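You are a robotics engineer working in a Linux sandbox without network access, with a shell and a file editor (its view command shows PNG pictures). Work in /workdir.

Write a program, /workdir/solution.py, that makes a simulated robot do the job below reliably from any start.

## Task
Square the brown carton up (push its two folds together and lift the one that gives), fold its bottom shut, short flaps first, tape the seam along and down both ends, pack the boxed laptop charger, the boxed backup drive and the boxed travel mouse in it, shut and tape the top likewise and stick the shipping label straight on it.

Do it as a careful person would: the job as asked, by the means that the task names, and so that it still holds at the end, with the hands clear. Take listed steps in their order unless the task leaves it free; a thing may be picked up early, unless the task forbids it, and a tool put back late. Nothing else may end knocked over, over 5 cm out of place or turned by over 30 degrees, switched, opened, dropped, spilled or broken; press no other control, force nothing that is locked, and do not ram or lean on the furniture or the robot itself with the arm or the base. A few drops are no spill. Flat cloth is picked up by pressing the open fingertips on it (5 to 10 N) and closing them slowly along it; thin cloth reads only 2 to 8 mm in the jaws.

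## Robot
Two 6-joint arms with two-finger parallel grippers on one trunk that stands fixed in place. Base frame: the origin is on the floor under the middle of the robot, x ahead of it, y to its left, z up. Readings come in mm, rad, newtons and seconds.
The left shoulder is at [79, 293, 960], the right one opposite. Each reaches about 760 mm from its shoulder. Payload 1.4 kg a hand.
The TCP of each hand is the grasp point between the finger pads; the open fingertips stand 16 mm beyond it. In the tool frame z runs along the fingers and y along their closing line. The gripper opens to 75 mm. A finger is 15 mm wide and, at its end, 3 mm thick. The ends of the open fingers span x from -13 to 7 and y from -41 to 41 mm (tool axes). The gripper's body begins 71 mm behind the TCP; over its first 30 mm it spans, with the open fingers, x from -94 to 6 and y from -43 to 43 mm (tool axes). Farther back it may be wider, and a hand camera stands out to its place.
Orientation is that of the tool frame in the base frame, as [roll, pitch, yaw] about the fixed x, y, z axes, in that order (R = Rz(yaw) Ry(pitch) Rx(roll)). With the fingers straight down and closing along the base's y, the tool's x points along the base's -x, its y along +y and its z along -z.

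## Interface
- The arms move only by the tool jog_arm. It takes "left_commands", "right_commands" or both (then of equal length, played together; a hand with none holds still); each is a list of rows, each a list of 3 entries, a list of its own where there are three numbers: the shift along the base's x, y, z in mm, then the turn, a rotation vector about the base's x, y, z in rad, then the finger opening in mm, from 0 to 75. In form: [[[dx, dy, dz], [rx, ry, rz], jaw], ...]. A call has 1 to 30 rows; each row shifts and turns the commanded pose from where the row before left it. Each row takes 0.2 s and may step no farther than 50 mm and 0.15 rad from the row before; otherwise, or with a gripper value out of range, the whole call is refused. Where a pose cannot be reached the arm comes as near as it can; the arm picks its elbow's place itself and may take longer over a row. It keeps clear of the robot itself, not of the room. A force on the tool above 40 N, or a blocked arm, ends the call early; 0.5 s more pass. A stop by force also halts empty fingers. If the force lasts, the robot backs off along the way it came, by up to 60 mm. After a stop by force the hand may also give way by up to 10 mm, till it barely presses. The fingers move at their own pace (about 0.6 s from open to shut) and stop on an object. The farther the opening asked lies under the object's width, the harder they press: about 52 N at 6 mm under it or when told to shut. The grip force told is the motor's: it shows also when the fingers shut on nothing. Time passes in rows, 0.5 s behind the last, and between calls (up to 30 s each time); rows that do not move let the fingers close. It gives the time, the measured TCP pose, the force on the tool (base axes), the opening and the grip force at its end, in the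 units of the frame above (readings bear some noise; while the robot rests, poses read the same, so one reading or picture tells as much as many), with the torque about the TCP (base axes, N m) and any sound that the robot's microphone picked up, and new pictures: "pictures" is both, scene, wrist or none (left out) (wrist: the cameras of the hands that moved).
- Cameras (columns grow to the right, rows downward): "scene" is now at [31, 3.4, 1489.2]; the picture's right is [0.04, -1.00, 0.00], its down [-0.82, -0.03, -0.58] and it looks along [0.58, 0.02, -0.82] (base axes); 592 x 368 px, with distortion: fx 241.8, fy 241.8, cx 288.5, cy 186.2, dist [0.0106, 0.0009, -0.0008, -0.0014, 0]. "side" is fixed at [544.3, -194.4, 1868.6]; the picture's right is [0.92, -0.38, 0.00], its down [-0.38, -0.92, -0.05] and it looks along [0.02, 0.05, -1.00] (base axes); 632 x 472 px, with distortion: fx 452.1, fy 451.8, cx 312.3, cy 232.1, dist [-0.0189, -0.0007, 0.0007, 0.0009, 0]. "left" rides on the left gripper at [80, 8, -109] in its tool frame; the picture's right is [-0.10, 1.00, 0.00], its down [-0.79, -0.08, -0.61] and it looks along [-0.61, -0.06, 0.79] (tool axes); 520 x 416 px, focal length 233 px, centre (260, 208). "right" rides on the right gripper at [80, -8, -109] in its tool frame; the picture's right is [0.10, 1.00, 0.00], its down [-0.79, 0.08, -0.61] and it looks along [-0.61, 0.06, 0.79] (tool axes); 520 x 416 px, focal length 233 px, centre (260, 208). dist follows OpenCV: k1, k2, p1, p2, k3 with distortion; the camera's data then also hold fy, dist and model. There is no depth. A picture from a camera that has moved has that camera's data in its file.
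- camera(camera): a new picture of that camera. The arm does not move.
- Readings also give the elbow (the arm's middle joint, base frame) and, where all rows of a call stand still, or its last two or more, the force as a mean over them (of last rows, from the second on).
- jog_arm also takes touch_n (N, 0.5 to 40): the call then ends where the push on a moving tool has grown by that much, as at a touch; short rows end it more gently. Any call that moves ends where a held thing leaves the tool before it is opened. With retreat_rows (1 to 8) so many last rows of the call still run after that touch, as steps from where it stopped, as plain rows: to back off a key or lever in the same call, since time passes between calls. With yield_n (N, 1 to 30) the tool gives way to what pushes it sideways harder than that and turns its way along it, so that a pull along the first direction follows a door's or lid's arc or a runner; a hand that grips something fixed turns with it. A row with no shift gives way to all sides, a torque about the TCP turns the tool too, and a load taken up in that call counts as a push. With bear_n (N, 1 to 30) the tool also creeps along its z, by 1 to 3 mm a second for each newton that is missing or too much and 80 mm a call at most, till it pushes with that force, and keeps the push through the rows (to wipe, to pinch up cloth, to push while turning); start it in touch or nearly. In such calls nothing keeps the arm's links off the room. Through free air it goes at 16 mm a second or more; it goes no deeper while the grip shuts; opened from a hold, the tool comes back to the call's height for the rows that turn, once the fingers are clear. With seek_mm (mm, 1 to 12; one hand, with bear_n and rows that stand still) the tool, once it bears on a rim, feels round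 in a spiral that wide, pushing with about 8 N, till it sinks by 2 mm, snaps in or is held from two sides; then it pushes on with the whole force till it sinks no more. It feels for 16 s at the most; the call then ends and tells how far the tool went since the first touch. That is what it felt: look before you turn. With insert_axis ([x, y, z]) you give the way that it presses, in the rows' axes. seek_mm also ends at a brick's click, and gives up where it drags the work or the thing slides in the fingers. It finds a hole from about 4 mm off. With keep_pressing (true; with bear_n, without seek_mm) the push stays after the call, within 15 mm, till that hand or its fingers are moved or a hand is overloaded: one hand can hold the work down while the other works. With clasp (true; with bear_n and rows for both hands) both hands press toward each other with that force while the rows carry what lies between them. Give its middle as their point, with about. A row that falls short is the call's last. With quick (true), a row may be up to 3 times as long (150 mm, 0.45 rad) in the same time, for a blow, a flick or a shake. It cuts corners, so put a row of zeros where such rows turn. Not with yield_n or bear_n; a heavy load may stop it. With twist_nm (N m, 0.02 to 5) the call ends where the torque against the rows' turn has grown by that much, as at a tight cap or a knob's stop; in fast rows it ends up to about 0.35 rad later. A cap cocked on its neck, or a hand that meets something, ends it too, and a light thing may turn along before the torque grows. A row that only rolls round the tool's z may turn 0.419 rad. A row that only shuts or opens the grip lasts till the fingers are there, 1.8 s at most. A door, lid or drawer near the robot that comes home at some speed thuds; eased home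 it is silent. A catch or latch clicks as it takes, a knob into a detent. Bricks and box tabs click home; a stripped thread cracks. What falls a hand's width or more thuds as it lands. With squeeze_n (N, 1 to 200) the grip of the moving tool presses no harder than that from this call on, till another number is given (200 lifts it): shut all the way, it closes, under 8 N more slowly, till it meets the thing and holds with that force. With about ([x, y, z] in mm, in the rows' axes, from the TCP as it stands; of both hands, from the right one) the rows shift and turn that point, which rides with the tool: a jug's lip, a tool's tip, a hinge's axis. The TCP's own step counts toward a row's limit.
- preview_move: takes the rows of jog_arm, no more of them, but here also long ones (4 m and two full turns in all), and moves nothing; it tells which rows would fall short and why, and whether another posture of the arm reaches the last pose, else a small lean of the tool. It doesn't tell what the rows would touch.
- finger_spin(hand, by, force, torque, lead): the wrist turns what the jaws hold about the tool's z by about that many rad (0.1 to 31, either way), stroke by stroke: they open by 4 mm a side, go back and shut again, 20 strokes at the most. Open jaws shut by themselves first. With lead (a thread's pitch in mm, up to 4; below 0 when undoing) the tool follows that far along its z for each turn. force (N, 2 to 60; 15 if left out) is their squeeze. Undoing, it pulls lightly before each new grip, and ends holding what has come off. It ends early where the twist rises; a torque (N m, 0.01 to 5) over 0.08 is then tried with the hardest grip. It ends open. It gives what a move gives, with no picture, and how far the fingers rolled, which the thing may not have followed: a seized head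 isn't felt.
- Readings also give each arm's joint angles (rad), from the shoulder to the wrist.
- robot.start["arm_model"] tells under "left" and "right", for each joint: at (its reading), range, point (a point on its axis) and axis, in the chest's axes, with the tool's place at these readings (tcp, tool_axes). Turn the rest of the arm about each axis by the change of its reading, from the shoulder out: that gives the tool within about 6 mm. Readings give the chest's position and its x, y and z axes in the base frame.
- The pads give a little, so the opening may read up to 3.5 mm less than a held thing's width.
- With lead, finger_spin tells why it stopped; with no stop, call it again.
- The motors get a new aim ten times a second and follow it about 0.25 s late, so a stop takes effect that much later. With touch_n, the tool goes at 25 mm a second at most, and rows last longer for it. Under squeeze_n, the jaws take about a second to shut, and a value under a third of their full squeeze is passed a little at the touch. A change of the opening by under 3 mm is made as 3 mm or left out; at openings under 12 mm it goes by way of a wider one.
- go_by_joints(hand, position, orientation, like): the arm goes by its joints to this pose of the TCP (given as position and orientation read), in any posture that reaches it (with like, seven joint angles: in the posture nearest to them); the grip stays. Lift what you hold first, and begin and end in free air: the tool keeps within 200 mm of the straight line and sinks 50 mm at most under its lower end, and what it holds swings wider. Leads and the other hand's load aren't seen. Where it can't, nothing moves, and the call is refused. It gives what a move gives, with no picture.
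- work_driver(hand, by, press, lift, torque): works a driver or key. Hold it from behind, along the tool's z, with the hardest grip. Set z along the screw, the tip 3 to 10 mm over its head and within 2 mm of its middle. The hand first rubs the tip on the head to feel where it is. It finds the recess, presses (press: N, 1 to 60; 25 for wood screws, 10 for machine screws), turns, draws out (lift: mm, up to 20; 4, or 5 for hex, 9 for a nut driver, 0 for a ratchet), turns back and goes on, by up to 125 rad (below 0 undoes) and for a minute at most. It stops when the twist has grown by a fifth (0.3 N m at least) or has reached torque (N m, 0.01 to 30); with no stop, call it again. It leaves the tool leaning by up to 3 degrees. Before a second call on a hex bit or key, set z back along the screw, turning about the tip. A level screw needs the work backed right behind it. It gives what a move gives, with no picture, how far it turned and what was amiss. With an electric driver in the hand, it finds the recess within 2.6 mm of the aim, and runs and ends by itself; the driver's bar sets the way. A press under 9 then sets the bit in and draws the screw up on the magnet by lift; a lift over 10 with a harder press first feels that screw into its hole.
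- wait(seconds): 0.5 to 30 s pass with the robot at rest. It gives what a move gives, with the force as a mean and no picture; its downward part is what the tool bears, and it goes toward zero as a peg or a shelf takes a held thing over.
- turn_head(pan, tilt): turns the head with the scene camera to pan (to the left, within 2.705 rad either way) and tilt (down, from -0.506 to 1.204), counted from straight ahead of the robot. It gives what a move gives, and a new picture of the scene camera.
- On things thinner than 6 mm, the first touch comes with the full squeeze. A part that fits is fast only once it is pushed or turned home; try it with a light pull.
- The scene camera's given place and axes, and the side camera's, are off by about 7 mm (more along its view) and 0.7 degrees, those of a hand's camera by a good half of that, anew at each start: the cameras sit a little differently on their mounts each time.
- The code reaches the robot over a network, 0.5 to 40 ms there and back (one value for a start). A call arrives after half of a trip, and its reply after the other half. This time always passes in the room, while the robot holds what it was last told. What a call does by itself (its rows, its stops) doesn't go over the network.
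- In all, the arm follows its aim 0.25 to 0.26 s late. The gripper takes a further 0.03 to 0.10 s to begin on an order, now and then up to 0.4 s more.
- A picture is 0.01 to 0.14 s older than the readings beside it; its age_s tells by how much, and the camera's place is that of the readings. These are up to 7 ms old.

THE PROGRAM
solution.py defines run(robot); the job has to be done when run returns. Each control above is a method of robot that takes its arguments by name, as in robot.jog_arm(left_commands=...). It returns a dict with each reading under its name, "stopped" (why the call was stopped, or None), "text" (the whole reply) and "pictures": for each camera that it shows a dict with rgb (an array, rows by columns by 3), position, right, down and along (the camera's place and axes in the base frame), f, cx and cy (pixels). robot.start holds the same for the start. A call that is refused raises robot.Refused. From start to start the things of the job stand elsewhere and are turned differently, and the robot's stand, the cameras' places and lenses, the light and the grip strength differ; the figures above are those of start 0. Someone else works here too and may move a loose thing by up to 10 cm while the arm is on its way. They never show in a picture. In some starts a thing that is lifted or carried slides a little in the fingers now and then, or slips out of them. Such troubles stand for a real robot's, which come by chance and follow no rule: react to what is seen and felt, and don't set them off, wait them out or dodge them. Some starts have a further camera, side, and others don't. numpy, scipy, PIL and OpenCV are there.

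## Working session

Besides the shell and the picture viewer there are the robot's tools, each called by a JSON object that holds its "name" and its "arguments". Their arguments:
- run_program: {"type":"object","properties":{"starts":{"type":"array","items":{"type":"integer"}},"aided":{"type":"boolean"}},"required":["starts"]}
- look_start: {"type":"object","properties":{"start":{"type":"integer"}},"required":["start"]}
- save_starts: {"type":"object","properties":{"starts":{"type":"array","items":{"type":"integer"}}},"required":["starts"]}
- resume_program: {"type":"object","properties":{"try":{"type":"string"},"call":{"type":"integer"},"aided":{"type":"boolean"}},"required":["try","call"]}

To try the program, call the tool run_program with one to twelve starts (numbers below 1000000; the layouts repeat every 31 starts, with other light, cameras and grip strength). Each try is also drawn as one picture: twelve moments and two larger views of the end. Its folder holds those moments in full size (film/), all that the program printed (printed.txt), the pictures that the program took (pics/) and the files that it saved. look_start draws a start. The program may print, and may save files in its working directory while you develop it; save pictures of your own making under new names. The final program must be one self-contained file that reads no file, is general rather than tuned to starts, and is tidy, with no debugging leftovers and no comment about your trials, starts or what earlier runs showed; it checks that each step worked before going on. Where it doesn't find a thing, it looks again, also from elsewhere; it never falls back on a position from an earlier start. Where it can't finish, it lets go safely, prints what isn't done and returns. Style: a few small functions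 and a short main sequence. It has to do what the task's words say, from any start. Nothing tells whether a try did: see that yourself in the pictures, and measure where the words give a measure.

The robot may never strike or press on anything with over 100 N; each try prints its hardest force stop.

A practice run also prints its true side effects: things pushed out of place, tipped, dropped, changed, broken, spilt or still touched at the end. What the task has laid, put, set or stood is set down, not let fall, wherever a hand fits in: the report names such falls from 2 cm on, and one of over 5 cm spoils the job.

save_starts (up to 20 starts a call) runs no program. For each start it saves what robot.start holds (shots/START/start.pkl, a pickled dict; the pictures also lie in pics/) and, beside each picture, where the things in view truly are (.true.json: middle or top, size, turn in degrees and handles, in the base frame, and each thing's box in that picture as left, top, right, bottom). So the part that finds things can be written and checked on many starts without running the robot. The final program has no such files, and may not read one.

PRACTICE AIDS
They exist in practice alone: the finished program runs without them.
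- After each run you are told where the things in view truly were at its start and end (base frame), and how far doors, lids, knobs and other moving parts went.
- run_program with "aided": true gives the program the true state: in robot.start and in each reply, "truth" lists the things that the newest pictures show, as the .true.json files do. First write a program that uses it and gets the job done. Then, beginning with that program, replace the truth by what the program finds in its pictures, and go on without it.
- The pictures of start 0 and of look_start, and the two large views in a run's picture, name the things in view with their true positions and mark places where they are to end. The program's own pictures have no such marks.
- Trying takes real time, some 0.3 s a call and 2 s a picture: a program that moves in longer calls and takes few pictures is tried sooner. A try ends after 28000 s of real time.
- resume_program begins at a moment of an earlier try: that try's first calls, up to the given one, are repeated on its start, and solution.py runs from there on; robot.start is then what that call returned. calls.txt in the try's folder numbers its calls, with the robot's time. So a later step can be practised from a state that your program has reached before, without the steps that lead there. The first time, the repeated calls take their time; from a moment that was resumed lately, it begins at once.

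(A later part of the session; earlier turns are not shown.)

{"name": "run_program", "arguments": {"starts": [75,77,81,86,87,88,89,90,91,92], "aided": true}}

```text
start 75: the program ran to its end; ended at 963 s after 547 calls; force stops 3, the hardest at 41 N; side effects: carton back bottom is still touched; carton front bottom is still touched; picture: runs/165_start75/film.png
truly, at the start (base frame, mm): boxed laptop charger middle [324.0, 47.0, 757.0], turned -87.0 degrees; brown carton inside top [420.0, -121.0, 818.0], turned -131.0 degrees; boxed backup drive middle [408.0, 85.0, 752.0], turned -102.0 degrees; boxed travel mouse middle [334.0, 256.0, 758.0], turned -113.0 degrees; shipping label middle [535.0, 115.0, 815.0], turned -72.0 degrees; brown carton back bottom flap middle [288.0, -204.0, 751.0], turned to 0.0 degrees (shut 90.0, open 0.0); brown carton front bottom flap middle [387.0, -92.0, 742.0], turned to 0.0 degrees (shut 90.0, open 0.0); brown carton right bottom flap middle [271.0, -230.0, 744.0], turned to -0.0 degrees (shut 90.0, open 0.0); brown carton left bottom flap middle [410.0, -72.0, 748.0], turned to 0.0 degrees (shut 90.0, open 0.0); brown carton back wall middle [351.0, -260.0, 751.0], turned to 178.0 degrees (shut 90.0, open 0.0); brown carton left wall middle [470.0, -125.0, 748.0], turned to 2.0 degrees (shut 90.0, open 0.0); brown carton back top flap middle [414.0, -315.0, 751.0], turned to 0.0 degrees (shut 90.0, open 0.0); label feeder middle [560.0, 123.0, 777.0], turned -72.0 degrees; brown carton front top flap middle [513.0, -203.0, 742.0], turned to 0.0 degrees (shut 90.0, open 0.0); brown carton left top flap middle [530.0, -177.0, 748.0], turned to 0.0 degrees (shut 90.0, open 0.0)
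truly, at the end (base frame, mm): brown carton middle [356.0, -172.0, 861.0], turned -53.0 degrees; boxed laptop charger middle [313.0, 60.0, 757.0], turned -91.0 degrees; brown carton inside top [418.0, -126.0, 901.0], turned -53.0 degrees; boxed backup drive middle [408.0, 85.0, 752.0], turned -102.0 degrees; boxed travel mouse middle [334.0, 256.0, 758.0], turned -113.0 degrees; shipping label middle [535.0, 115.0, 815.0], turned -72.0 degrees; brown carton left bottom flap middle [376.0, -71.0, 903.0], turned to 90.0 degrees (shut 90.0, open 0.0); brown carton left wall middle [353.0, -41.0, 861.0], turned to 90.0 degrees (shut 90.0, open 0.0); brown carton back bottom flap middle [448.0, -103.0, 907.0], turned to 90.3 degrees (shut 90.0, open 0.0); brown carton front bottom flap middle [387.0, -149.0, 907.0], turned to 90.3 degrees (shut 90.0, open 0.0); brown carton back wall middle [479.0, -80.0, 861.0], turned to 90.0 degrees (shut 90.0, open 0.0); brown carton right bottom flap middle [459.0, -181.0, 903.0], turned to 90.0 degrees (shut 90.0, open 0.0); brown carton left top flap middle [354.0, -41.0, 782.0], turned to 1.3 degrees (shut 90.0, open 0.0); brown carton front top flap middle [356.0, -172.0, 778.0], turned to 0.3 degrees (shut 90.0, open 0.0); brown carton right wall middle [482.0, -211.0, 861.0], turned to 90.0 degrees (shut 90.0, open 0.0); brown carton right top flap middle [482.0, -211.0, 782.0], turned to 0.1 degrees (shut 90.0, open 0.0)
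truly, parts that move: brown carton back bottom flap turns from 90 (shut) to 0 (open) degrees: 0 at the start, -23.4 to 90.3 on the way, 90.3 at the end; brown carton front bottom flap turns from 90 (shut) to 0 (open) degrees: 0 at the start, -8.4 to 90.3 on the way, 90.3 at the end; brown carton right bottom flap turns from 90 (shut) to 0 (open) degrees: -0 at the start, -0.1 to 91.4 on the way, 90 at the end; brown carton left bottom flap turns from 90 (shut) to 0 (open) degrees: 0 at the start, 0 to 90.9 on the way, 90 at the end; brown carton back wall turns from 90 (shut) to 0 (open) degrees: 178 at the start, 45 to 178 on the way, 90 at the end; brown carton left wall turns from 90 (shut) to 0 (open) degrees: 2 at the start, 2 to 135 on the way, 90 at the end; brown carton back top flap turns from 90 (shut) to 0 (open) degrees: 0 at the start, -0.2 to 2 on the way, 1.3 at the end; brown carton front top flap turns from 90 (shut) to 0 (open) degrees: 0 at the start, -11.9 to 2.2 on the way, 0.3 at the end

start 77: the program ran to its end; ended at 1517 s after 937 calls; force stops 0; side effects: none; picture: runs/165_start77/film.png
truly, at the start (base frame, mm): brown carton middle [453.0, -184.0, 742.0], turned -91.0 degrees; boxed laptop charger middle [398.0, 52.0, 757.0], turned 169.0 degrees; brown carton inside top [414.0, -183.0, 818.0], turned -91.0 degrees; boxed backup drive middle [531.0, 102.0, 752.0], turned -108.0 degrees; boxed travel mouse middle [486.0, 245.0, 758.0], turned 10.0 degrees; shipping label middle [672.0, 63.0, 815.0], turned -91.0 degrees; brown carton front bottom flap middle [369.0, -182.0, 742.0], turned to 0.0 degrees (shut 90.0, open 0.0); brown carton left bottom flap middle [374.0, -152.0, 748.0], turned to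 0.0 degrees (shut 90.0, open 0.0); brown carton back bottom flap middle [367.0, -332.0, 751.0], turned to 0.0 degrees (shut 90.0, open 0.0); brown carton left wall middle [454.0, -154.0, 748.0], turned to 2.0 degrees (shut 90.0, open 0.0); brown carton back wall middle [451.0, -334.0, 751.0], turned to 178.0 degrees (shut 90.0, open 0.0); brown carton left top flap middle [534.0, -155.0, 748.0], turned to 0.0 degrees (shut 90.0, open 0.0); brown carton front top flap middle [537.0, -185.0, 742.0], turned to 0.0 degrees (shut 90.0, open 0.0); brown carton back top flap middle [535.0, -335.0, 751.0], turned to 0.0 degrees (shut 90.0, open 0.0); label feeder middle [698.0, 63.0, 777.0], turned -91.0 degrees
truly, at the end (base frame, mm): brown carton middle [519.0, -112.0, 787.0], turned -49.0 degrees; boxed laptop charger middle [438.0, -192.0, 764.0], turned -48.0 degrees; shipping label middle [448.0, -170.0, 835.0], turned -137.0 degrees
truly, parts that move: brown carton front bottom flap turns from 90 (shut) to 0 (open) degrees: 0 at the start, -7.3 to 90.3 on the way, 90 at the end; brown carton left bottom flap turns from 90 (shut) to 0 (open) degrees: 0 at the start, 0 to 94.3 on the way, 89.7 at the end; brown carton back bottom flap turns from 90 (shut) to 0 (open) degrees: 0 at the start, -24 to 90.3 on the way, 90 at the end; brown carton left wall turns from 90 (shut) to 0 (open) degrees: 2 at the start, 2 to 135 on the way, 89.9 at the end; brown carton back wall turns from 90 (shut) to 0 (open) degrees: 178 at the start, 45 to 178 on the way, 90.1 at the end; brown carton left top flap turns from 90 (shut) to 0 (open) degrees: 0 at the start, 0 to 92.4 on the way, 89.9 at the end; brown carton front top flap turns from 90 (shut) to 0 (open) degrees: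 0 at the start, -27.8 to 90.3 on the way, 90.2 at the end; brown carton back top flap turns from 90 (shut) to 0 (open) degrees: 0 at the start, -7 to 90.3 on the way, 90.2 at the end

start 81: the program ran to its end; ended at 1807 s after 1080 calls; force stops 0; side effects: none; picture: runs/165_start81/film.png
truly, at the start (base frame, mm): brown carton middle [423.0, -173.0, 742.0], turned -24.0 degrees; boxed laptop charger middle [358.0, 92.0, 757.0], turned -99.0 degrees; brown carton inside top [407.0, -209.0, 818.0], turned -24.0 degrees; boxed backup drive middle [479.0, 106.0, 752.0], turned 70.0 degrees; boxed travel mouse middle [395.0, 256.0, 758.0], turned -124.0 degrees; shipping label middle [572.0, 68.0, 815.0], turned -91.0 degrees; brown carton left wall middle [396.0, -160.0, 748.0], turned to 2.0 degrees (shut 90.0, open 0.0); brown carton left bottom flap middle [363.0, -233.0, 748.0], turned to 0.0 degrees (shut 90.0, open 0.0); brown carton left top flap middle [429.0, -87.0, 748.0], turned to 0.0 degrees (shut 90.0, open 0.0); brown carton front bottom flap middle [388.0, -249.0, 742.0], turned to 0.0 degrees (shut 90.0, open 0.0); brown carton front top flap middle [458.0, -96.0, 742.0], turned to 0.0 degrees (shut 90.0, open 0.0); label feeder middle [598.0, 68.0, 777.0], turned -91.0 degrees; brown carton back wall middle [559.0, -235.0, 751.0], turned to 178.0 degrees (shut 90.0, open 0.0); brown carton back bottom flap middle [525.0, -311.0, 751.0], turned to 0.0 degrees (shut 90.0, open 0.0); brown carton back top flap middle [594.0, -158.0, 751.0], turned to 0.0 degrees (shut 90.0, open 0.0)
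truly, at the end (base frame, mm): brown carton middle [527.0, -114.0, 787.0], turned -47.0 degrees; shipping label middle [457.0, -177.0, 835.0], turned -138.0 degrees
truly, parts that move: brown carton left wall turns from 90 (shut) to 0 (open) degrees: 2 at the start, 2 to 135 on the way, 89.8 at the end; brown carton left bottom flap turns from 90 (shut) to 0 (open) degrees: 0 at the start, 0 to 94.8 on the way, 89.7 at the end; brown carton left top flap turns from 90 (shut) to 0 (open) degrees: 0 at the start, 0 to 91.7 on the way, 89.9 at the end; brown carton front bottom flap turns from 90 (shut) to 0 (open) degrees: 0 at the start, -7.2 to 90.3 on the way, 90 at the end; brown carton front top flap turns from 90 (shut) to 0 (open) degrees: 0 at the start, -25.6 to 90.3 on the way, 90.2 at the end; brown carton back wall turns from 90 (shut) to 0 (open) degrees: 178 at the start, 45 to 178 on the way, 90.2 at the end; brown carton back bottom flap turns from 90 (shut) to 0 (open) degrees: 0 at the start, -24.6 to 90.3 on the way, 90 at the end; brown carton back top flap turns from 90 (shut) to 0 (open) degrees: 0 at the start, -7.6 to 90.3 on the way, 90.2 at the end

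start 86: the program ran to its end; ended at 1835 s after 1082 calls; force stops 0; side effects: none; picture: runs/165_start86/film.png
truly, at the start (base frame, mm): brown carton middle [487.0, -119.0, 742.0], turned -90.0 degrees; boxed laptop charger middle [419.0, 189.0, 757.0], turned -89.0 degrees; brown carton inside top [448.0, -119.0, 818.0], turned -90.0 degrees; boxed backup drive middle [520.0, 74.0, 752.0], turned -35.0 degrees; boxed travel mouse middle [464.0, 325.0, 758.0], turned -55.0 degrees; shipping label middle [646.0, 159.0, 815.0], turned -90.0 degrees; brown carton left bottom flap middle [407.0, -89.0, 748.0], turned to 0.0 degrees (shut 90.0, open 0.0); brown carton front bottom flap middle [404.0, -119.0, 742.0], turned to 0.0 degrees (shut 90.0, open 0.0); brown carton left wall middle [487.0, -89.0, 748.0], turned to 2.0 degrees (shut 90.0, open 0.0); brown carton back bottom flap middle [403.0, -269.0, 751.0], turned to 0.0 degrees (shut 90.0, open 0.0); brown carton back wall middle [487.0, -269.0, 751.0], turned to 178.0 degrees (shut 90.0, open 0.0); brown carton left top flap middle [567.0, -89.0, 748.0], turned to 0.0 degrees (shut 90.0, open 0.0); brown carton front top flap middle [571.0, -119.0, 742.0], turned to 0.0 degrees (shut 90.0, open 0.0); brown carton back top flap middle [571.0, -269.0, 751.0], turned to 0.0 degrees (shut 90.0, open 0.0); label feeder middle [672.0, 159.0, 777.0], turned -90.0 degrees
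truly, at the end (base frame, mm): brown carton middle [532.0, -114.0, 787.0], turned -47.0 degrees; shipping label middle [459.0, -177.0, 835.0], turned -139.0 degrees
truly, parts that move: brown carton left bottom flap turns from 90 (shut) to 0 (open) degrees: 0 at the start, 0 to 92.9 on the way, 89.7 at the end; brown carton front bottom flap turns from 90 (shut) to 0 (open) degrees: 0 at the start, -7.4 to 90.3 on the way, 90 at the end; brown carton left wall turns from 90 (shut) to 0 (open) degrees: 2 at the start, 2 to 135 on the way, 89.8 at the end; brown carton back bottom flap turns from 90 (shut) to 0 (open) degrees: 0 at the start, -23.7 to 90.3 on the way, 90 at the end; brown carton back wall turns from 90 (shut) to 0 (open) degrees: 178 at the start, 45 to 178 on the way, 90.2 at the end; brown carton left top flap turns from 90 (shut) to 0 (open) degrees: 0 at the start, 0 to 90 on the way, 89.8 at the end; brown carton front top flap turns from 90 (shut) to 0 (open) degrees: 0 at the start, -25.7 to 90.3 on the way, 90.1 at the end; brown carton back top flap turns from 90 (shut) to 0 (open) degrees: 0 at the start, -7.3 to 90.3 on the way, 90.2 at the end

start 87: the program ran to its end; ended at 1700 s after 1057 calls; force stops 0; side effects: none; picture: runs/165_start87/film.png
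truly, at the start (base frame, mm): boxed laptop charger middle [453.0, 49.0, 757.0], turned -1.0 degrees; brown carton inside top [529.0, -184.0, 818.0], turned -115.0 degrees; boxed backup drive middle [630.0, 90.0, 752.0], turned -29.0 degrees; boxed travel mouse middle [487.0, 214.0, 758.0], turned -118.0 degrees; shipping label middle [753.0, 65.0, 815.0], turned -94.0 degrees; brown carton back bottom flap middle [426.0, -302.0, 751.0], turned to 0.0 degrees (shut 90.0, open 0.0); brown carton front bottom flap middle [489.0, -166.0, 742.0], turned to 0.0 degrees (shut 90.0, open 0.0); brown carton left bottom flap middle [505.0, -140.0, 748.0], turned to 0.0 degrees (shut 90.0, open 0.0); brown carton right bottom flap middle [417.0, -331.0, 744.0], turned to -0.0 degrees (shut 90.0, open 0.0); brown carton back wall middle [502.0, -337.0, 751.0], turned to 178.0 degrees (shut 90.0, open 0.0); brown carton left wall middle [578.0, -174.0, 748.0], turned to 2.0 degrees (shut 90.0, open 0.0); brown carton left top flap middle [650.0, -207.0, 748.0], turned to 0.0 degrees (shut 90.0, open 0.0); brown carton back top flap middle [578.0, -372.0, 751.0], turned to 0.0 degrees (shut 90.0, open 0.0); brown carton front top flap middle [641.0, -236.0, 742.0], turned to 0.0 degrees (shut 90.0, open 0.0)
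truly, at the end (base frame, mm): brown carton middle [538.0, -110.0, 787.0], turned -48.0 degrees; shipping label middle [464.0, -169.0, 835.0], turned -139.0 degrees
truly, parts that move: brown carton back bottom flap turns from 90 (shut) to 0 (open) degrees: 0 at the start, -24.2 to 90.3 on the way, 90 at the end; brown carton front bottom flap turns from 90 (shut) to 0 (open) degrees: 0 at the start, -6.9 to 90.3 on the way, 90 at the end; brown carton left bottom flap turns from 90 (shut) to 0 (open) degrees: 0 at the start, 0 to 93.9 on the way, 89.7 at the end; brown carton right bottom flap turns from 90 (shut) to 0 (open) degrees: -0 at the start, -0.3 to 93.9 on the way, 89.7 at the end; brown carton back wall turns from 90 (shut) to 0 (open) degrees: 178 at the start, 45 to 178 on the way, 90.3 at the end; brown carton left wall turns from 90 (shut) to 0 (open) degrees: 2 at the start, 2 to 135 on the way, 89.7 at the end; brown carton left top flap turns from 90 (shut) to 0 (open) degrees: 0 at the start, 0 to 90 on the way, 89.8 at the end; brown carton back top flap turns from 90 (shut) to 0 (open) degrees: 0 at the start, -7.7 to 90.3 on the way, 90.1 at the end

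start 88: the program ran to its end; ended at 1500 s after 935 calls; force stops 0; side effects: none; picture: runs/165_start88/film.png
truly, at the start (base frame, mm): brown carton middle [518.0, -107.0, 742.0], turned -97.0 degrees; boxed laptop charger middle [401.0, 110.0, 757.0], turned 5.0 degrees; brown carton inside top [478.0, -103.0, 818.0], turned -97.0 degrees; boxed backup drive middle [542.0, 112.0, 752.0], turned -84.0 degrees; boxed travel mouse middle [488.0, 261.0, 758.0], turned 66.0 degrees; shipping label middle [639.0, 67.0, 815.0], turned -94.0 degrees; brown carton left bottom flap middle [442.0, -68.0, 748.0], turned to 0.0 degrees (shut 90.0, open 0.0); brown carton front bottom flap middle [434.0, -98.0, 742.0], turned to 0.0 degrees (shut 90.0, open 0.0); brown carton back bottom flap middle [417.0, -246.0, 751.0], turned to 0.0 degrees (shut 90.0, open 0.0); brown carton left wall middle [521.0, -77.0, 748.0], turned to 2.0 degrees (shut 90.0, open 0.0); label feeder middle [665.0, 65.0, 777.0], turned -94.0 degrees; brown carton back wall middle [500.0, -256.0, 751.0], turned to 178.0 degrees (shut 90.0, open 0.0); brown carton left top flap middle [601.0, -87.0, 748.0], turned to 0.0 degrees (shut 90.0, open 0.0); brown carton front top flap middle [601.0, -117.0, 742.0], turned to 0.0 degrees (shut 90.0, open 0.0)
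truly, at the end (base frame, mm): brown carton middle [519.0, -111.0, 787.0], turned -47.0 degrees; shipping label middle [448.0, -173.0, 835.0], turned -138.0 degrees
truly, parts that move: brown carton left bottom flap turns from 90 (shut) to 0 (open) degrees: 0 at the start, 0 to 92.4 on the way, 89.7 at the end; brown carton front bottom flap turns from 90 (shut) to 0 (open) degrees: 0 at the start, -6.7 to 90.3 on the way, 90 at the end; brown carton back bottom flap turns from 90 (shut) to 0 (open) degrees: 0 at the start, -23.8 to 90.3 on the way, 90 at the end; brown carton left wall turns from 90 (shut) to 0 (open) degrees: 2 at the start, 2 to 135 on the way, 89.9 at the end; brown carton back wall turns from 90 (shut) to 0 (open) degrees: 178 at the start, 45 to 178 on the way, 90.1 at the end; brown carton left top flap turns from 90 (shut) to 0 (open) degrees: 0 at the start, 0 to 91.8 on the way, 89.9 at the end; brown carton front top flap turns from 90 (shut) to 0 (open) degrees: 0 at the start, -26.8 to 90.3 on the way, 90.2 at the end; brown carton back top flap turns from 90 (shut) to 0 (open) degrees: 0 at the start, -7.8 to 90.3 on the way, 90.2 at the end

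start 89: the program ran to its end; ended at 1562 s after 966 calls; force stops 0; side effects: none; picture: runs/165_start89/film.png
truly, at the start (base frame, mm): boxed laptop charger middle [439.0, 90.0, 757.0], turned 80.0 degrees; brown carton inside top [474.0, -122.0, 818.0], turned -92.0 degrees; boxed backup drive middle [536.0, 127.0, 752.0], turned 74.0 degrees; boxed travel mouse middle [435.0, 234.0, 758.0], turned -76.0 degrees; shipping label middle [659.0, 93.0, 815.0], turned -94.0 degrees; brown carton left bottom flap middle [435.0, -91.0, 748.0], turned to 0.0 degrees (shut 90.0, open 0.0); brown carton front bottom flap middle [430.0, -120.0, 742.0], turned to 0.0 degrees (shut 90.0, open 0.0); brown carton left wall middle [515.0, -94.0, 748.0], turned to 2.0 degrees (shut 90.0, open 0.0); brown carton back bottom flap middle [424.0, -270.0, 751.0], turned to 0.0 degrees (shut 90.0, open 0.0); brown carton back wall middle [508.0, -274.0, 751.0], turned to 178.0 degrees (shut 90.0, open 0.0); brown carton left top flap middle [595.0, -97.0, 748.0], turned to 0.0 degrees (shut 90.0, open 0.0); brown carton front top flap middle [597.0, -127.0, 742.0], turned to 0.0 degrees (shut 90.0, open 0.0); brown carton back top flap middle [591.0, -277.0, 751.0], turned to 0.0 degrees (shut 90.0, open 0.0); label feeder middle [685.0, 91.0, 777.0], turned -94.0 degrees
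truly, at the end (base frame, mm): brown carton middle [523.0, -112.0, 787.0], turned -47.0 degrees; shipping label middle [453.0, -174.0, 835.0], turned -138.0 degrees
truly, parts that move: brown carton left bottom flap turns from 90 (shut) to 0 (open) degrees: 0 at the start, 0 to 93.1 on the way, 89.7 at the end; brown carton front bottom flap turns from 90 (shut) to 0 (open) degrees: 0 at the start, -7.6 to 90.3 on the way, 90 at the end; brown carton left wall turns from 90 (shut) to 0 (open) degrees: 2 at the start, 2 to 135 on the way, 89.9 at the end; brown carton back bottom flap turns from 90 (shut) to 0 (open) degrees: 0 at the start, -24.4 to 90.3 on the way, 90 at the end; brown carton back wall turns from 90 (shut) to 0 (open) degrees: 178 at the start, 45 to 178 on the way, 90.1 at the end; brown carton left top flap turns from 90 (shut) to 0 (open) degrees: 0 at the start, 0 to 92.2 on the way, 89.9 at the end; brown carton front top flap turns from 90 (shut) to 0 (open) degrees: 0 at the start, -26.4 to 90.3 on the way, 90.2 at the end; brown carton back top flap turns from 90 (shut) to 0 (open) degrees: 0 at the start, -7.7 to 90.3 on the way, 90.2 at the end

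start 90: the program ran to its end; ended at 1630 s after 997 calls; force stops 0; side effects: none; picture: runs/165_start90/film.png
truly, at the start (base frame, mm): brown carton middle [450.0, -103.0, 742.0], turned 5.0 degrees; boxed laptop charger middle [358.0, 155.0, 757.0], turned 96.0 degrees; brown carton inside top [454.0, -142.0, 818.0], turned 5.0 degrees; boxed backup drive middle [485.0, 177.0, 752.0], turned 33.0 degrees; boxed travel mouse middle [436.0, 341.0, 758.0], turned 125.0 degrees; shipping label middle [605.0, 185.0, 815.0], turned -77.0 degrees; brown carton left wall middle [420.0, -106.0, 748.0], turned to 2.0 degrees (shut 90.0, open 0.0); brown carton left top flap middle [413.0, -26.0, 748.0], turned to 0.0 degrees (shut 90.0, open 0.0); brown carton left bottom flap middle [428.0, -185.0, 748.0], turned to 0.0 degrees (shut 90.0, open 0.0); brown carton front top flap middle [443.0, -19.0, 742.0], turned to 0.0 degrees (shut 90.0, open 0.0); brown carton front bottom flap middle [458.0, -186.0, 742.0], turned to 0.0 degrees (shut 90.0, open 0.0); brown carton back wall middle [600.0, -89.0, 751.0], turned to 178.0 degrees (shut 90.0, open 0.0); brown carton back top flap middle [592.0, -6.0, 751.0], turned to 0.0 degrees (shut 90.0, open 0.0); brown carton back bottom flap middle [607.0, -173.0, 751.0], turned to 0.0 degrees (shut 90.0, open 0.0); brown carton right top flap middle [622.0, -7.0, 744.0], turned to -0.0 degrees (shut 90.0, open 0.0)
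truly, at the end (base frame, mm): brown carton middle [540.0, -118.0, 787.0], turned -47.0 degrees; shipping label middle [471.0, -178.0, 835.0], turned -138.0 degrees
truly, parts that move: brown carton left wall turns from 90 (shut) to 0 (open) degrees: 2 at the start, 2 to 135 on the way, 89.9 at the end; brown carton left top flap turns from 90 (shut) to 0 (open) degrees: 0 at the start, 0 to 91.4 on the way, 89.8 at the end; brown carton left bottom flap turns from 90 (shut) to 0 (open) degrees: 0 at the start, 0 to 95.2 on the way, 89.7 at the end; brown carton front top flap turns from 90 (shut) to 0 (open) degrees: 0 at the start, -27.1 to 90.3 on the way, 90.2 at the end; brown carton front bottom flap turns from 90 (shut) to 0 (open) degrees: 0 at the start, -7.2 to 90.3 on the way, 90 at the end; brown carton back wall turns from 90 (shut) to 0 (open) degrees: 178 at the start, 45 to 178 on the way, 90.1 at the end; brown carton back top flap turns from 90 (shut) to 0 (open) degrees: 0 at the start, -7.3 to 90.3 on the way, 90.2 at the end; brown carton back bottom flap turns from 90 (shut) to 0 (open) degrees: 0 at the start, -23.3 to 90.3 on the way, 90 at the end

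start 91: the program ran to its end; ended at 1763 s after 1053 calls; force stops 0; side effects: none; picture: runs/165_start91/film.png
truly, at the start (base frame, mm): boxed laptop charger middle [437.0, 112.0, 757.0], turned 98.0 degrees; brown carton inside top [487.0, -222.0, 818.0], turned -75.0 degrees; boxed backup drive middle [543.0, 65.0, 752.0], turned -122.0 degrees; boxed travel mouse middle [469.0, 271.0, 758.0], turned -34.0 degrees; shipping label middle [671.0, 59.0, 815.0], turned -80.0 degrees; brown carton left bottom flap middle [440.0, -203.0, 748.0], turned to 0.0 degrees (shut 90.0, open 0.0); brown carton front bottom flap middle [444.0, -234.0, 742.0], turned to 0.0 degrees (shut 90.0, open 0.0); brown carton back bottom flap middle [484.0, -378.0, 751.0], turned to 0.0 degrees (shut 90.0, open 0.0); brown carton left wall middle [517.0, -182.0, 748.0], turned to 2.0 degrees (shut 90.0, open 0.0); brown carton back wall middle [564.0, -356.0, 751.0], turned to 178.0 degrees (shut 90.0, open 0.0); brown carton left top flap middle [594.0, -161.0, 748.0], turned to 0.0 degrees (shut 90.0, open 0.0); brown carton front top flap middle [606.0, -189.0, 742.0], turned to 0.0 degrees (shut 90.0, open 0.0); brown carton back top flap middle [645.0, -334.0, 751.0], turned to 0.0 degrees (shut 90.0, open 0.0); red tape gun middle [548.0, -591.0, 769.0], turned -3.0 degrees
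truly, at the end (base frame, mm): brown carton middle [524.0, -116.0, 787.0], turned -48.0 degrees; shipping label middle [456.0, -176.0, 835.0], turned -137.0 degrees
truly, parts that move: brown carton left bottom flap turns from 90 (shut) to 0 (open) degrees: 0 at the start, 0 to 93.8 on the way, 89.7 at the end; brown carton front bottom flap turns from 90 (shut) to 0 (open) degrees: 0 at the start, -7.4 to 90.3 on the way, 90 at the end; brown carton back bottom flap turns from 90 (shut) to 0 (open) degrees: 0 at the start, -24.6 to 90.3 on the way, 90 at the end; brown carton left wall turns from 90 (shut) to 0 (open) degrees: 2 at the start, 2 to 135 on the way, 89.9 at the end; brown carton back wall turns from 90 (shut) to 0 (open) degrees: 178 at the start, 45 to 178 on the way, 90.1 at the end; brown carton left top flap turns from 90 (shut) to 0 (open) degrees: 0 at the start, 0 to 91 on the way, 89.9 at the end; brown carton front top flap turns from 90 (shut) to 0 (open) degrees: 0 at the start, -26 to 90.3 on the way, 90.2 at the end; brown carton back top flap turns from 90 (shut) to 0 (open) degrees: 0 at the start, -7.6 to 90.3 on the way, 90.2 at the end

start 92: the program ran to its end; ended at 1525 s after 941 calls; force stops 0; side effects: none; picture: runs/165_start92/film.png
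truly, at the start (base frame, mm): brown carton middle [448.0, -223.0, 742.0], turned -86.0 degrees; boxed laptop charger middle [352.0, 30.0, 757.0], turned -112.0 degrees; brown carton inside top [408.0, -226.0, 818.0], turned -86.0 degrees; boxed backup drive middle [470.0, 136.0, 752.0], turned -105.0 degrees; boxed travel mouse middle [419.0, 272.0, 758.0], turned 74.0 degrees; shipping label middle [559.0, 92.0, 815.0], turned -92.0 degrees; brown carton left bottom flap middle [366.0, -198.0, 748.0], turned to 0.0 degrees (shut 90.0, open 0.0); brown carton front bottom flap middle [364.0, -229.0, 742.0], turned to 0.0 degrees (shut 90.0, open 0.0); brown carton left wall middle [445.0, -193.0, 748.0], turned to 2.0 degrees (shut 90.0, open 0.0); brown carton left top flap middle [525.0, -187.0, 748.0], turned to 0.0 degrees (shut 90.0, open 0.0); brown carton back bottom flap middle [374.0, -378.0, 751.0], turned to 0.0 degrees (shut 90.0, open 0.0); brown carton front top flap middle [531.0, -217.0, 742.0], turned to 0.0 degrees (shut 90.0, open 0.0); brown carton back wall middle [458.0, -372.0, 751.0], turned to 178.0 degrees (shut 90.0, open 0.0); label feeder middle [584.0, 92.0, 777.0], turned -92.0 degrees; brown carton back top flap middle [542.0, -367.0, 751.0], turned to 0.0 degrees (shut 90.0, open 0.0)
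truly, at the end (base frame, mm): brown carton middle [526.0, -112.0, 787.0], turned -47.0 degrees; shipping label middle [448.0, -168.0, 835.0], turned -138.0 degrees
truly, parts that move: brown carton left bottom flap turns from 90 (shut) to 0 (open) degrees: 0 at the start, 0 to 90 on the way, 89.7 at the end; brown carton front bottom flap turns from 90 (shut) to 0 (open) degrees: 0 at the start, -7.6 to 90.3 on the way, 90 at the end; brown carton left wall turns from 90 (shut) to 0 (open) degrees: 2 at the start, 2 to 135 on the way, 89.9 at the end; brown carton left top flap turns from 90 (shut) to 0 (open) degrees: 0 at the start, 0 to 90 on the way, 89.8 at the end; brown carton back bottom flap turns from 90 (shut) to 0 (open) degrees: 0 at the start, -25.1 to 90.3 on the way, 90 at the end; brown carton front top flap turns from 90 (shut) to 0 (open) degrees: 0 at the start, -27.8 to 90.2 on the way, 90.1 at the end; brown carton back wall turns from 90 (shut) to 0 (open) degrees: 178 at the start, 45 to 178 on the way, 90.1 at the end; brown carton back top flap turns from 90 (shut) to 0 (open) degrees: 0 at the start, -8.3 to 90.3 on the way, 90.1 at the end
```

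```bash
cd /workdir; tools/sm 165 "FAILED|RETRY|TROUBLE|RELOC|SHORT|LIFT" 170
```

```text
== 165_start75 4 fold the long bottom flaps call 316 t 538.8
 # RELOCATE 0.36 [462. -170. 132. 0. 0. 0. 0. -5.] [460. -230. 108. 0. 0. 0. 0. -5.]
 # RELOCATE 0.19 [445.8 -189.3 103.2 -9. -3.4 1.4 0. -7.3] [445. -230. 99.2 -9. -3.4 1.4 0. -7.3]
 # RETRY harder
 # RETRY harder
 # LIFT ['rip']
 # RETRY taping
 TROUBLE stopped in row 5 (left hand): the force on the tool passed its limit at 40 N (the readings are from [] [array([382, -83, 911])]
 # LIFT ['rip', 'rip', 'rip', 'snap', 'rip']
 # RETRY taping
 TROUBLE stopped in row 5 (left hand): the force on the tool passed its limit at 40 N (the readings are from [] [array([397, -99, 910])]
 # LIFT ['rip', 'rip', 'rip', 'snap', 'rip', 'snap', 'rip', 'snap']
 # RETRY taping
 TROUBLE stopped in row 5 (left hand): the force on the tool passed its limit at 41 N (the readings are from [] [array([383, -79, 910])]
 # LIFT ['rip', 'rip', 'rip', 'snap', 'rip', 'snap', 'rip', 'snap', 'rip', 'snap']
 # RETRY taping
FAILED Trouble('the tape does not go on') [('steps', 147), ('tape_seam', 2163)]
== 165_start77 12 put the tape gun back call 937 t 1516.7
 # RETRY gun the gun has been moved
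== 165_start81 12 put the tape gun back call 1080 t 1807.3
 TROUBLE stopped in row 13 (right hand): the held thing left the tool; the commanded pose is now the measured [] [array([441, -625, 885])]
 # RETRY gun stopped in row 13 (right hand): the held thing left the tool; the commanded pose is now the measured one
 # RETRY drive the drive has been moved
 TROUBLE stopped in row 5 (right hand): the held thing left the tool; the commanded pose is now the measured [] [array([385, -664, 812])]
 # RETRY gun stopped in row 5 (right hand): the held thing left the tool; the commanded pose is now the measured one
 TROUBLE stopped in row 17 (right hand): the held thing left the tool; the commanded pose is now the measured [] [array([523, -500, 1023])]
 # RETRY gun the tape gun does not lie hub up
== 165_start86 12 put the tape gun back call 1082 t 1835.5
 TROUBLE stopped in row 1 (right hand): the held thing left the tool; the commanded pose is now the measured [] [array([519, -497, 1013])]
 # RETRY gun stopped in row 1 (right hand): the held thing left the tool; the commanded pose is now the measured one
 # RETRY gun the gun has been moved
 # RETRY gun the tape gun slides in the fingers
 TROUBLE stopped in row 6 (right hand): the held thing left the tool; the commanded pose is now the measured [] [array([386, -663, 817])]
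 # RETRY gun stopped in row 6 (right hand): the held thing left the tool; the commanded pose is now the measured one
== 165_start87 12 put the tape gun back call 1057 t 1699.7
 # RETRY carton the carton does not give
 # RETRY harder
 # RETRY harder
 # RETRY harder
 # LIFT []
 # RETRY taping
== 165_start88 12 put the tape gun back call 935 t 1499.9
== 165_start89 12 put the tape gun back call 966 t 1561.8
 TROUBLE stopped in row 7 (left hand): the held thing left the tool; the commanded pose is now the measured o [] [array([535, 122, 827])]
 # RETRY drive stopped in row 7 (left hand): the held thing left the tool; the commanded pose is now the measured one
 TROUBLE stopped in row 7 (left hand): the held thing left the tool; the commanded pose is now the measured o [] [array([535, 114, 824])]
 # RETRY drive stopped in row 7 (left hand): the held thing left the tool; the commanded pose is now the measured one
== 165_start90 12 put the tape gun back call 997 t 1629.8
 # RETRY charger the charger is not in the fingers
== 165_start91 12 put the tape gun back call 1053 t 1762.7
 TROUBLE stopped in row 5 (right hand): the held thing left the tool; the commanded pose is now the measured [] [array([416, 129, 993])]
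 # RETRY drive stopped in row 5 (right hand): the held thing left the tool; the commanded pose is now the measured one
 TROUBLE stopped in row 30 (right hand): the held thing left the tool; the commanded pose is now the measured [] [array([521, -499, 1016])]
 # RETRY gun stopped in row 30 (right hand): the held thing left the tool; the commanded pose is now the measured one
== 165_start92 12 put the tape gun back call 941 t 1525.3
 TROUBLE stopped in row 4 (right hand): the held thing left the tool; the commanded pose is now the measured [] [array([360, -683, 802])]
 # RETRY gun stopped in row 4 (right hand): the held thing left the tool; the commanded pose is now the measured one
```

```bash
cd /workdir; for s in 75 87; do echo == $s; awk '/MARK 4|MARK 9/{p=1} p' runs/165_start$s/log.txt | grep -nE "RETRY harder" | head -1; awk '/MARK 4/{p=1} p' runs/165_start$s/log.txt | grep -B13 -A26 -m1 "RETRY harder" | sed -E 's/ +/ /g; s/\[ /[/g; s/\.0([], ])/\1/g' | cut -c1-110; done
```

```text
== 75
23:   # RETRY harder
bring_gun:2094 563 r [607 -312 1008] e [2 -5 11] [0 -1 -1] F [-2 1 -4] g22 
 # seat 0.62 [3.2 -4. ] 92
run_tape:2114 567 r [549 -272 860] e [-1 -3 -2] [0 1 0] F [3 -1 -3] g22 
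bear_down:2065 568 l [434 -134 907] e [4 0 -2] [0 -1 0] F [1 -1 26] g43 
 # -126.5 -47 miss [0 -3 -2] [0 0 0] [0 0 0] [-3 2 -4]
 # -120.5 -47 miss [-1 -1 2] [0 2 1] [0 0 0] [-5 2 -4]
 # -120.5 -47 miss [2 -1 1] [0 2 0] [-1 0 0] [-6 0 -4]
 # -120.5 -38.5 miss [2 1 -5] [0 3 -1] [1 0 0] [-6 -1 -6]
 # -120.5 -30 miss [1 2 -2] [0 3 2] [2 0 0] [-5 1 -6]
 # -120.5 -21.5 miss [0 1 0] [0 1 3] [3 0 0] [-6 0 -6]
 # -120.5 -13 miss [1 2 0] [0 1 3] [3 0 0] [-7 1 -6]
 # -120.5 -13 miss [-2 1 4] [0 0 3] [4 0 0] [-2 -1 -4]
 # heard []
 # RETRY harder
 # -126.5 -47 miss [3 -4 8] [1 -1 1] [2 0 0] [0 0 -3]
 # -126.5 -47 miss [4 -2 2] [-1 2 -4] [2 0 0] [0 -1 -3]
 # -120.5 -47 miss [0 -1 -5] [0 3 -6] [2 0 0] [-6 1 -4]
 # -120.5 -47 miss [5 1 -1] [0 4 -3] [2 0 0] [-5 -2 -6]
 # -120.5 -38.5 miss [3 1 -5] [0 3 -2] [5 0 0] [-8 0 -6]
 # -120.5 -30 miss [1 1 2] [0 3 1] [7 0 0] [-8 1 -5]
 # -120.5 -21.5 miss [-1 1 2] [0 2 0] [8 0 0] [-8 1 -6]
 # -120.5 -13 miss [1 1 0] [0 1 -1] [7 0 0] [-8 1 -6]
 # -120.5 -13 miss [-3 2 0] [0 1 -2] [8 0 0] [-3 0 -5]
 # heard []
 # RETRY harder
 # -126.5 -47 miss [3 -2 6] [2 0 -1] [6 0 0] [0 -1 -3]
 # -126.5 -47 miss [3 -1 1] [0 1 -5] [6 0 0] [1 -2 -4]
 # -120.5 -47 miss [-3 0 -5] [0 1 -6] [6 0 0] [-6 0 -4]
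 # -120.5 -47 miss [7 0 3] [0 1 -3] [4 0 0] [-9 -1 -3]
 # -120.5 -38.5 miss [6 0 -6] [0 1 -5] [9 0 0] [-13 1 -4]
 # -120.5 -30 miss [32 -6 2] [0 1 -1] [13 0 0] [-9 0 -6]
 # LIFT ['rip']
bear_down:2065 597 l [435 -137 914] e [5 -3 5] [-1 -1 0] F [0 -1 16] g43 
 ~ heard: rip, snap
succeeds:35 600 r [539 -249 1017] e [1 3 10] [0 -1 1] F [-1 1 -5] g22 !!0
withdraw:1716 602 l [434 -132 920] e [4 2 -4] [0 0 0] F [0 0 -1] g43 
withdraw:1717 603 l [407 -106 971] e [4 -2 -3] [0 0 0] F [3 -2 0] g43 
go:957 608 l [440 302 1340] e [0 2 2] [0 -1 0] F [0 0 -1] g43 
take_gun_:2107 611 r [568 -286 982] e [3 -1 4] [0 -1 -1] F [-2 1 -6] g22 
 # swing 20 [518.3 -474.5 1001.3]
== 87
453:   # RETRY harder
bring_gun:2094 1293 r [613 -304 1006] e [-1 0 9] [-1 -1 -1] F [-3 1 -4] g22 
 # seat 0.41 [0.2 6.5] 91
run_tape:2114 1296 r [554 -266 788] e [-5 0 -2] [0 0 0] F [3 -2 -4] g22 
bear_down:2065 1298 l [438 -126 832] e [-4 9 -5] [2 1 0] F [-2 2 30] g43 
 # -126.5 -47 miss [3 -4 0] [0 0 0] [0 0 0] [-3 1 -4]
 # -120.5 -47 miss [1 1 0] [0 2 0] [0 0 0] [-1 0 -5]
 # -120.5 -47 miss [3 0 0] [0 2 0] [1 0 0] [-9 0 -3]
 # -120.5 -38.5 miss [3 2 1] [0 1 0] [3 0 0] [-4 -1 -5]
 # -120.5 -30 miss [0 2 -1] [0 0 0] [5 0 0] [-6 0 -6]
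 # -120.5 -21.5 miss [0 1 -1] [0 -1 0] [5 0 0] [-6 1 -6]
 # -120.5 -13 miss [1 2 1] [0 -1 1] [5 0 0] [-6 1 -6]
 # -120.5 -13 miss [-3 2 1] [0 -2 1] [6 0 0] [-5 1 -4]
 # heard []
 # RETRY harder
 # -126.5 -47 miss [2 -3 7] [2 -3 0] [4 0 0] [0 0 -4]
 # -126.5 -47 miss [3 -2 2] [0 -2 -4] [4 0 0] [0 -1 -4]
 # -120.5 -47 miss [-2 0 -5] [0 0 -5] [4 0 0] [-6 1 -4]
 # -120.5 -47 miss [5 -2 -3] [0 0 -2] [3 0 0] [-6 -1 -6]
 # -120.5 -38.5 miss [4 1 -4] [0 1 -1] [6 0 0] [-9 1 -6]
 # -120.5 -30 miss [1 1 -1] [0 1 2] [9 0 0] [-10 0 -5]
 # -120.5 -21.5 miss [1 1 -1] [0 0 2] [10 0 0] [-8 0 -6]
 # -120.5 -13 miss [1 1 1] [0 -1 3] [11 0 0] [-10 0 -6]
 # -120.5 -13 miss [-4 3 3] [0 -1 3] [11 0 0] [-6 1 -5]
 # heard []
 # RETRY harder
 # -126.5 -47 miss [0 -2 7] [3 -3 1] [8 0 0] [0 -1 -4]
 # -126.5 -47 miss [0 -1 4] [3 -2 -3] [8 0 0] [0 0 -3]
 # -120.5 -47 miss [-5 0 -1] [0 -1 -6] [8 0 0] [-5 -1 -2]
 # -120.5 -47 miss [8 -4 -2] [0 -1 -5] [5 0 0] [-9 -1 -5]
 # -120.5 -38.5 miss [3 -1 -7] [0 1 -4] [10 0 0] [-12 0 -6]
 # -120.5 -30 miss [3 2 -2] [0 1 0] [13 0 0] [-13 1 -6]
 # -120.5 -21.5 miss [1 2 -1] [0 0 1] [15 0 0] [-11 0 -5]
 # -120.5 -13 miss [-1 2 -1] [0 -1 2] [16 0 0] [-10 1 -6]
 # -120.5 -13 miss [-6 4 6] [0 -2 3] [15 0 0] [-4 0 -5]
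 # heard []
 # RETRY harder
 # LIFT []
bear_down:2065 1330 l [439 -129 839] e [-3 6 3] [1 0 0] F [-3 3 22] g43 
succeeds:35 1333 r [532 -242 949] e [-10 8 -6] [1 -1 1] F [0 0 -5] g22 !!-8
withdraw:1716 1335 l [443 -132 852] e [1 3 1] [0 0 0] F [0 0 3] g43 
```

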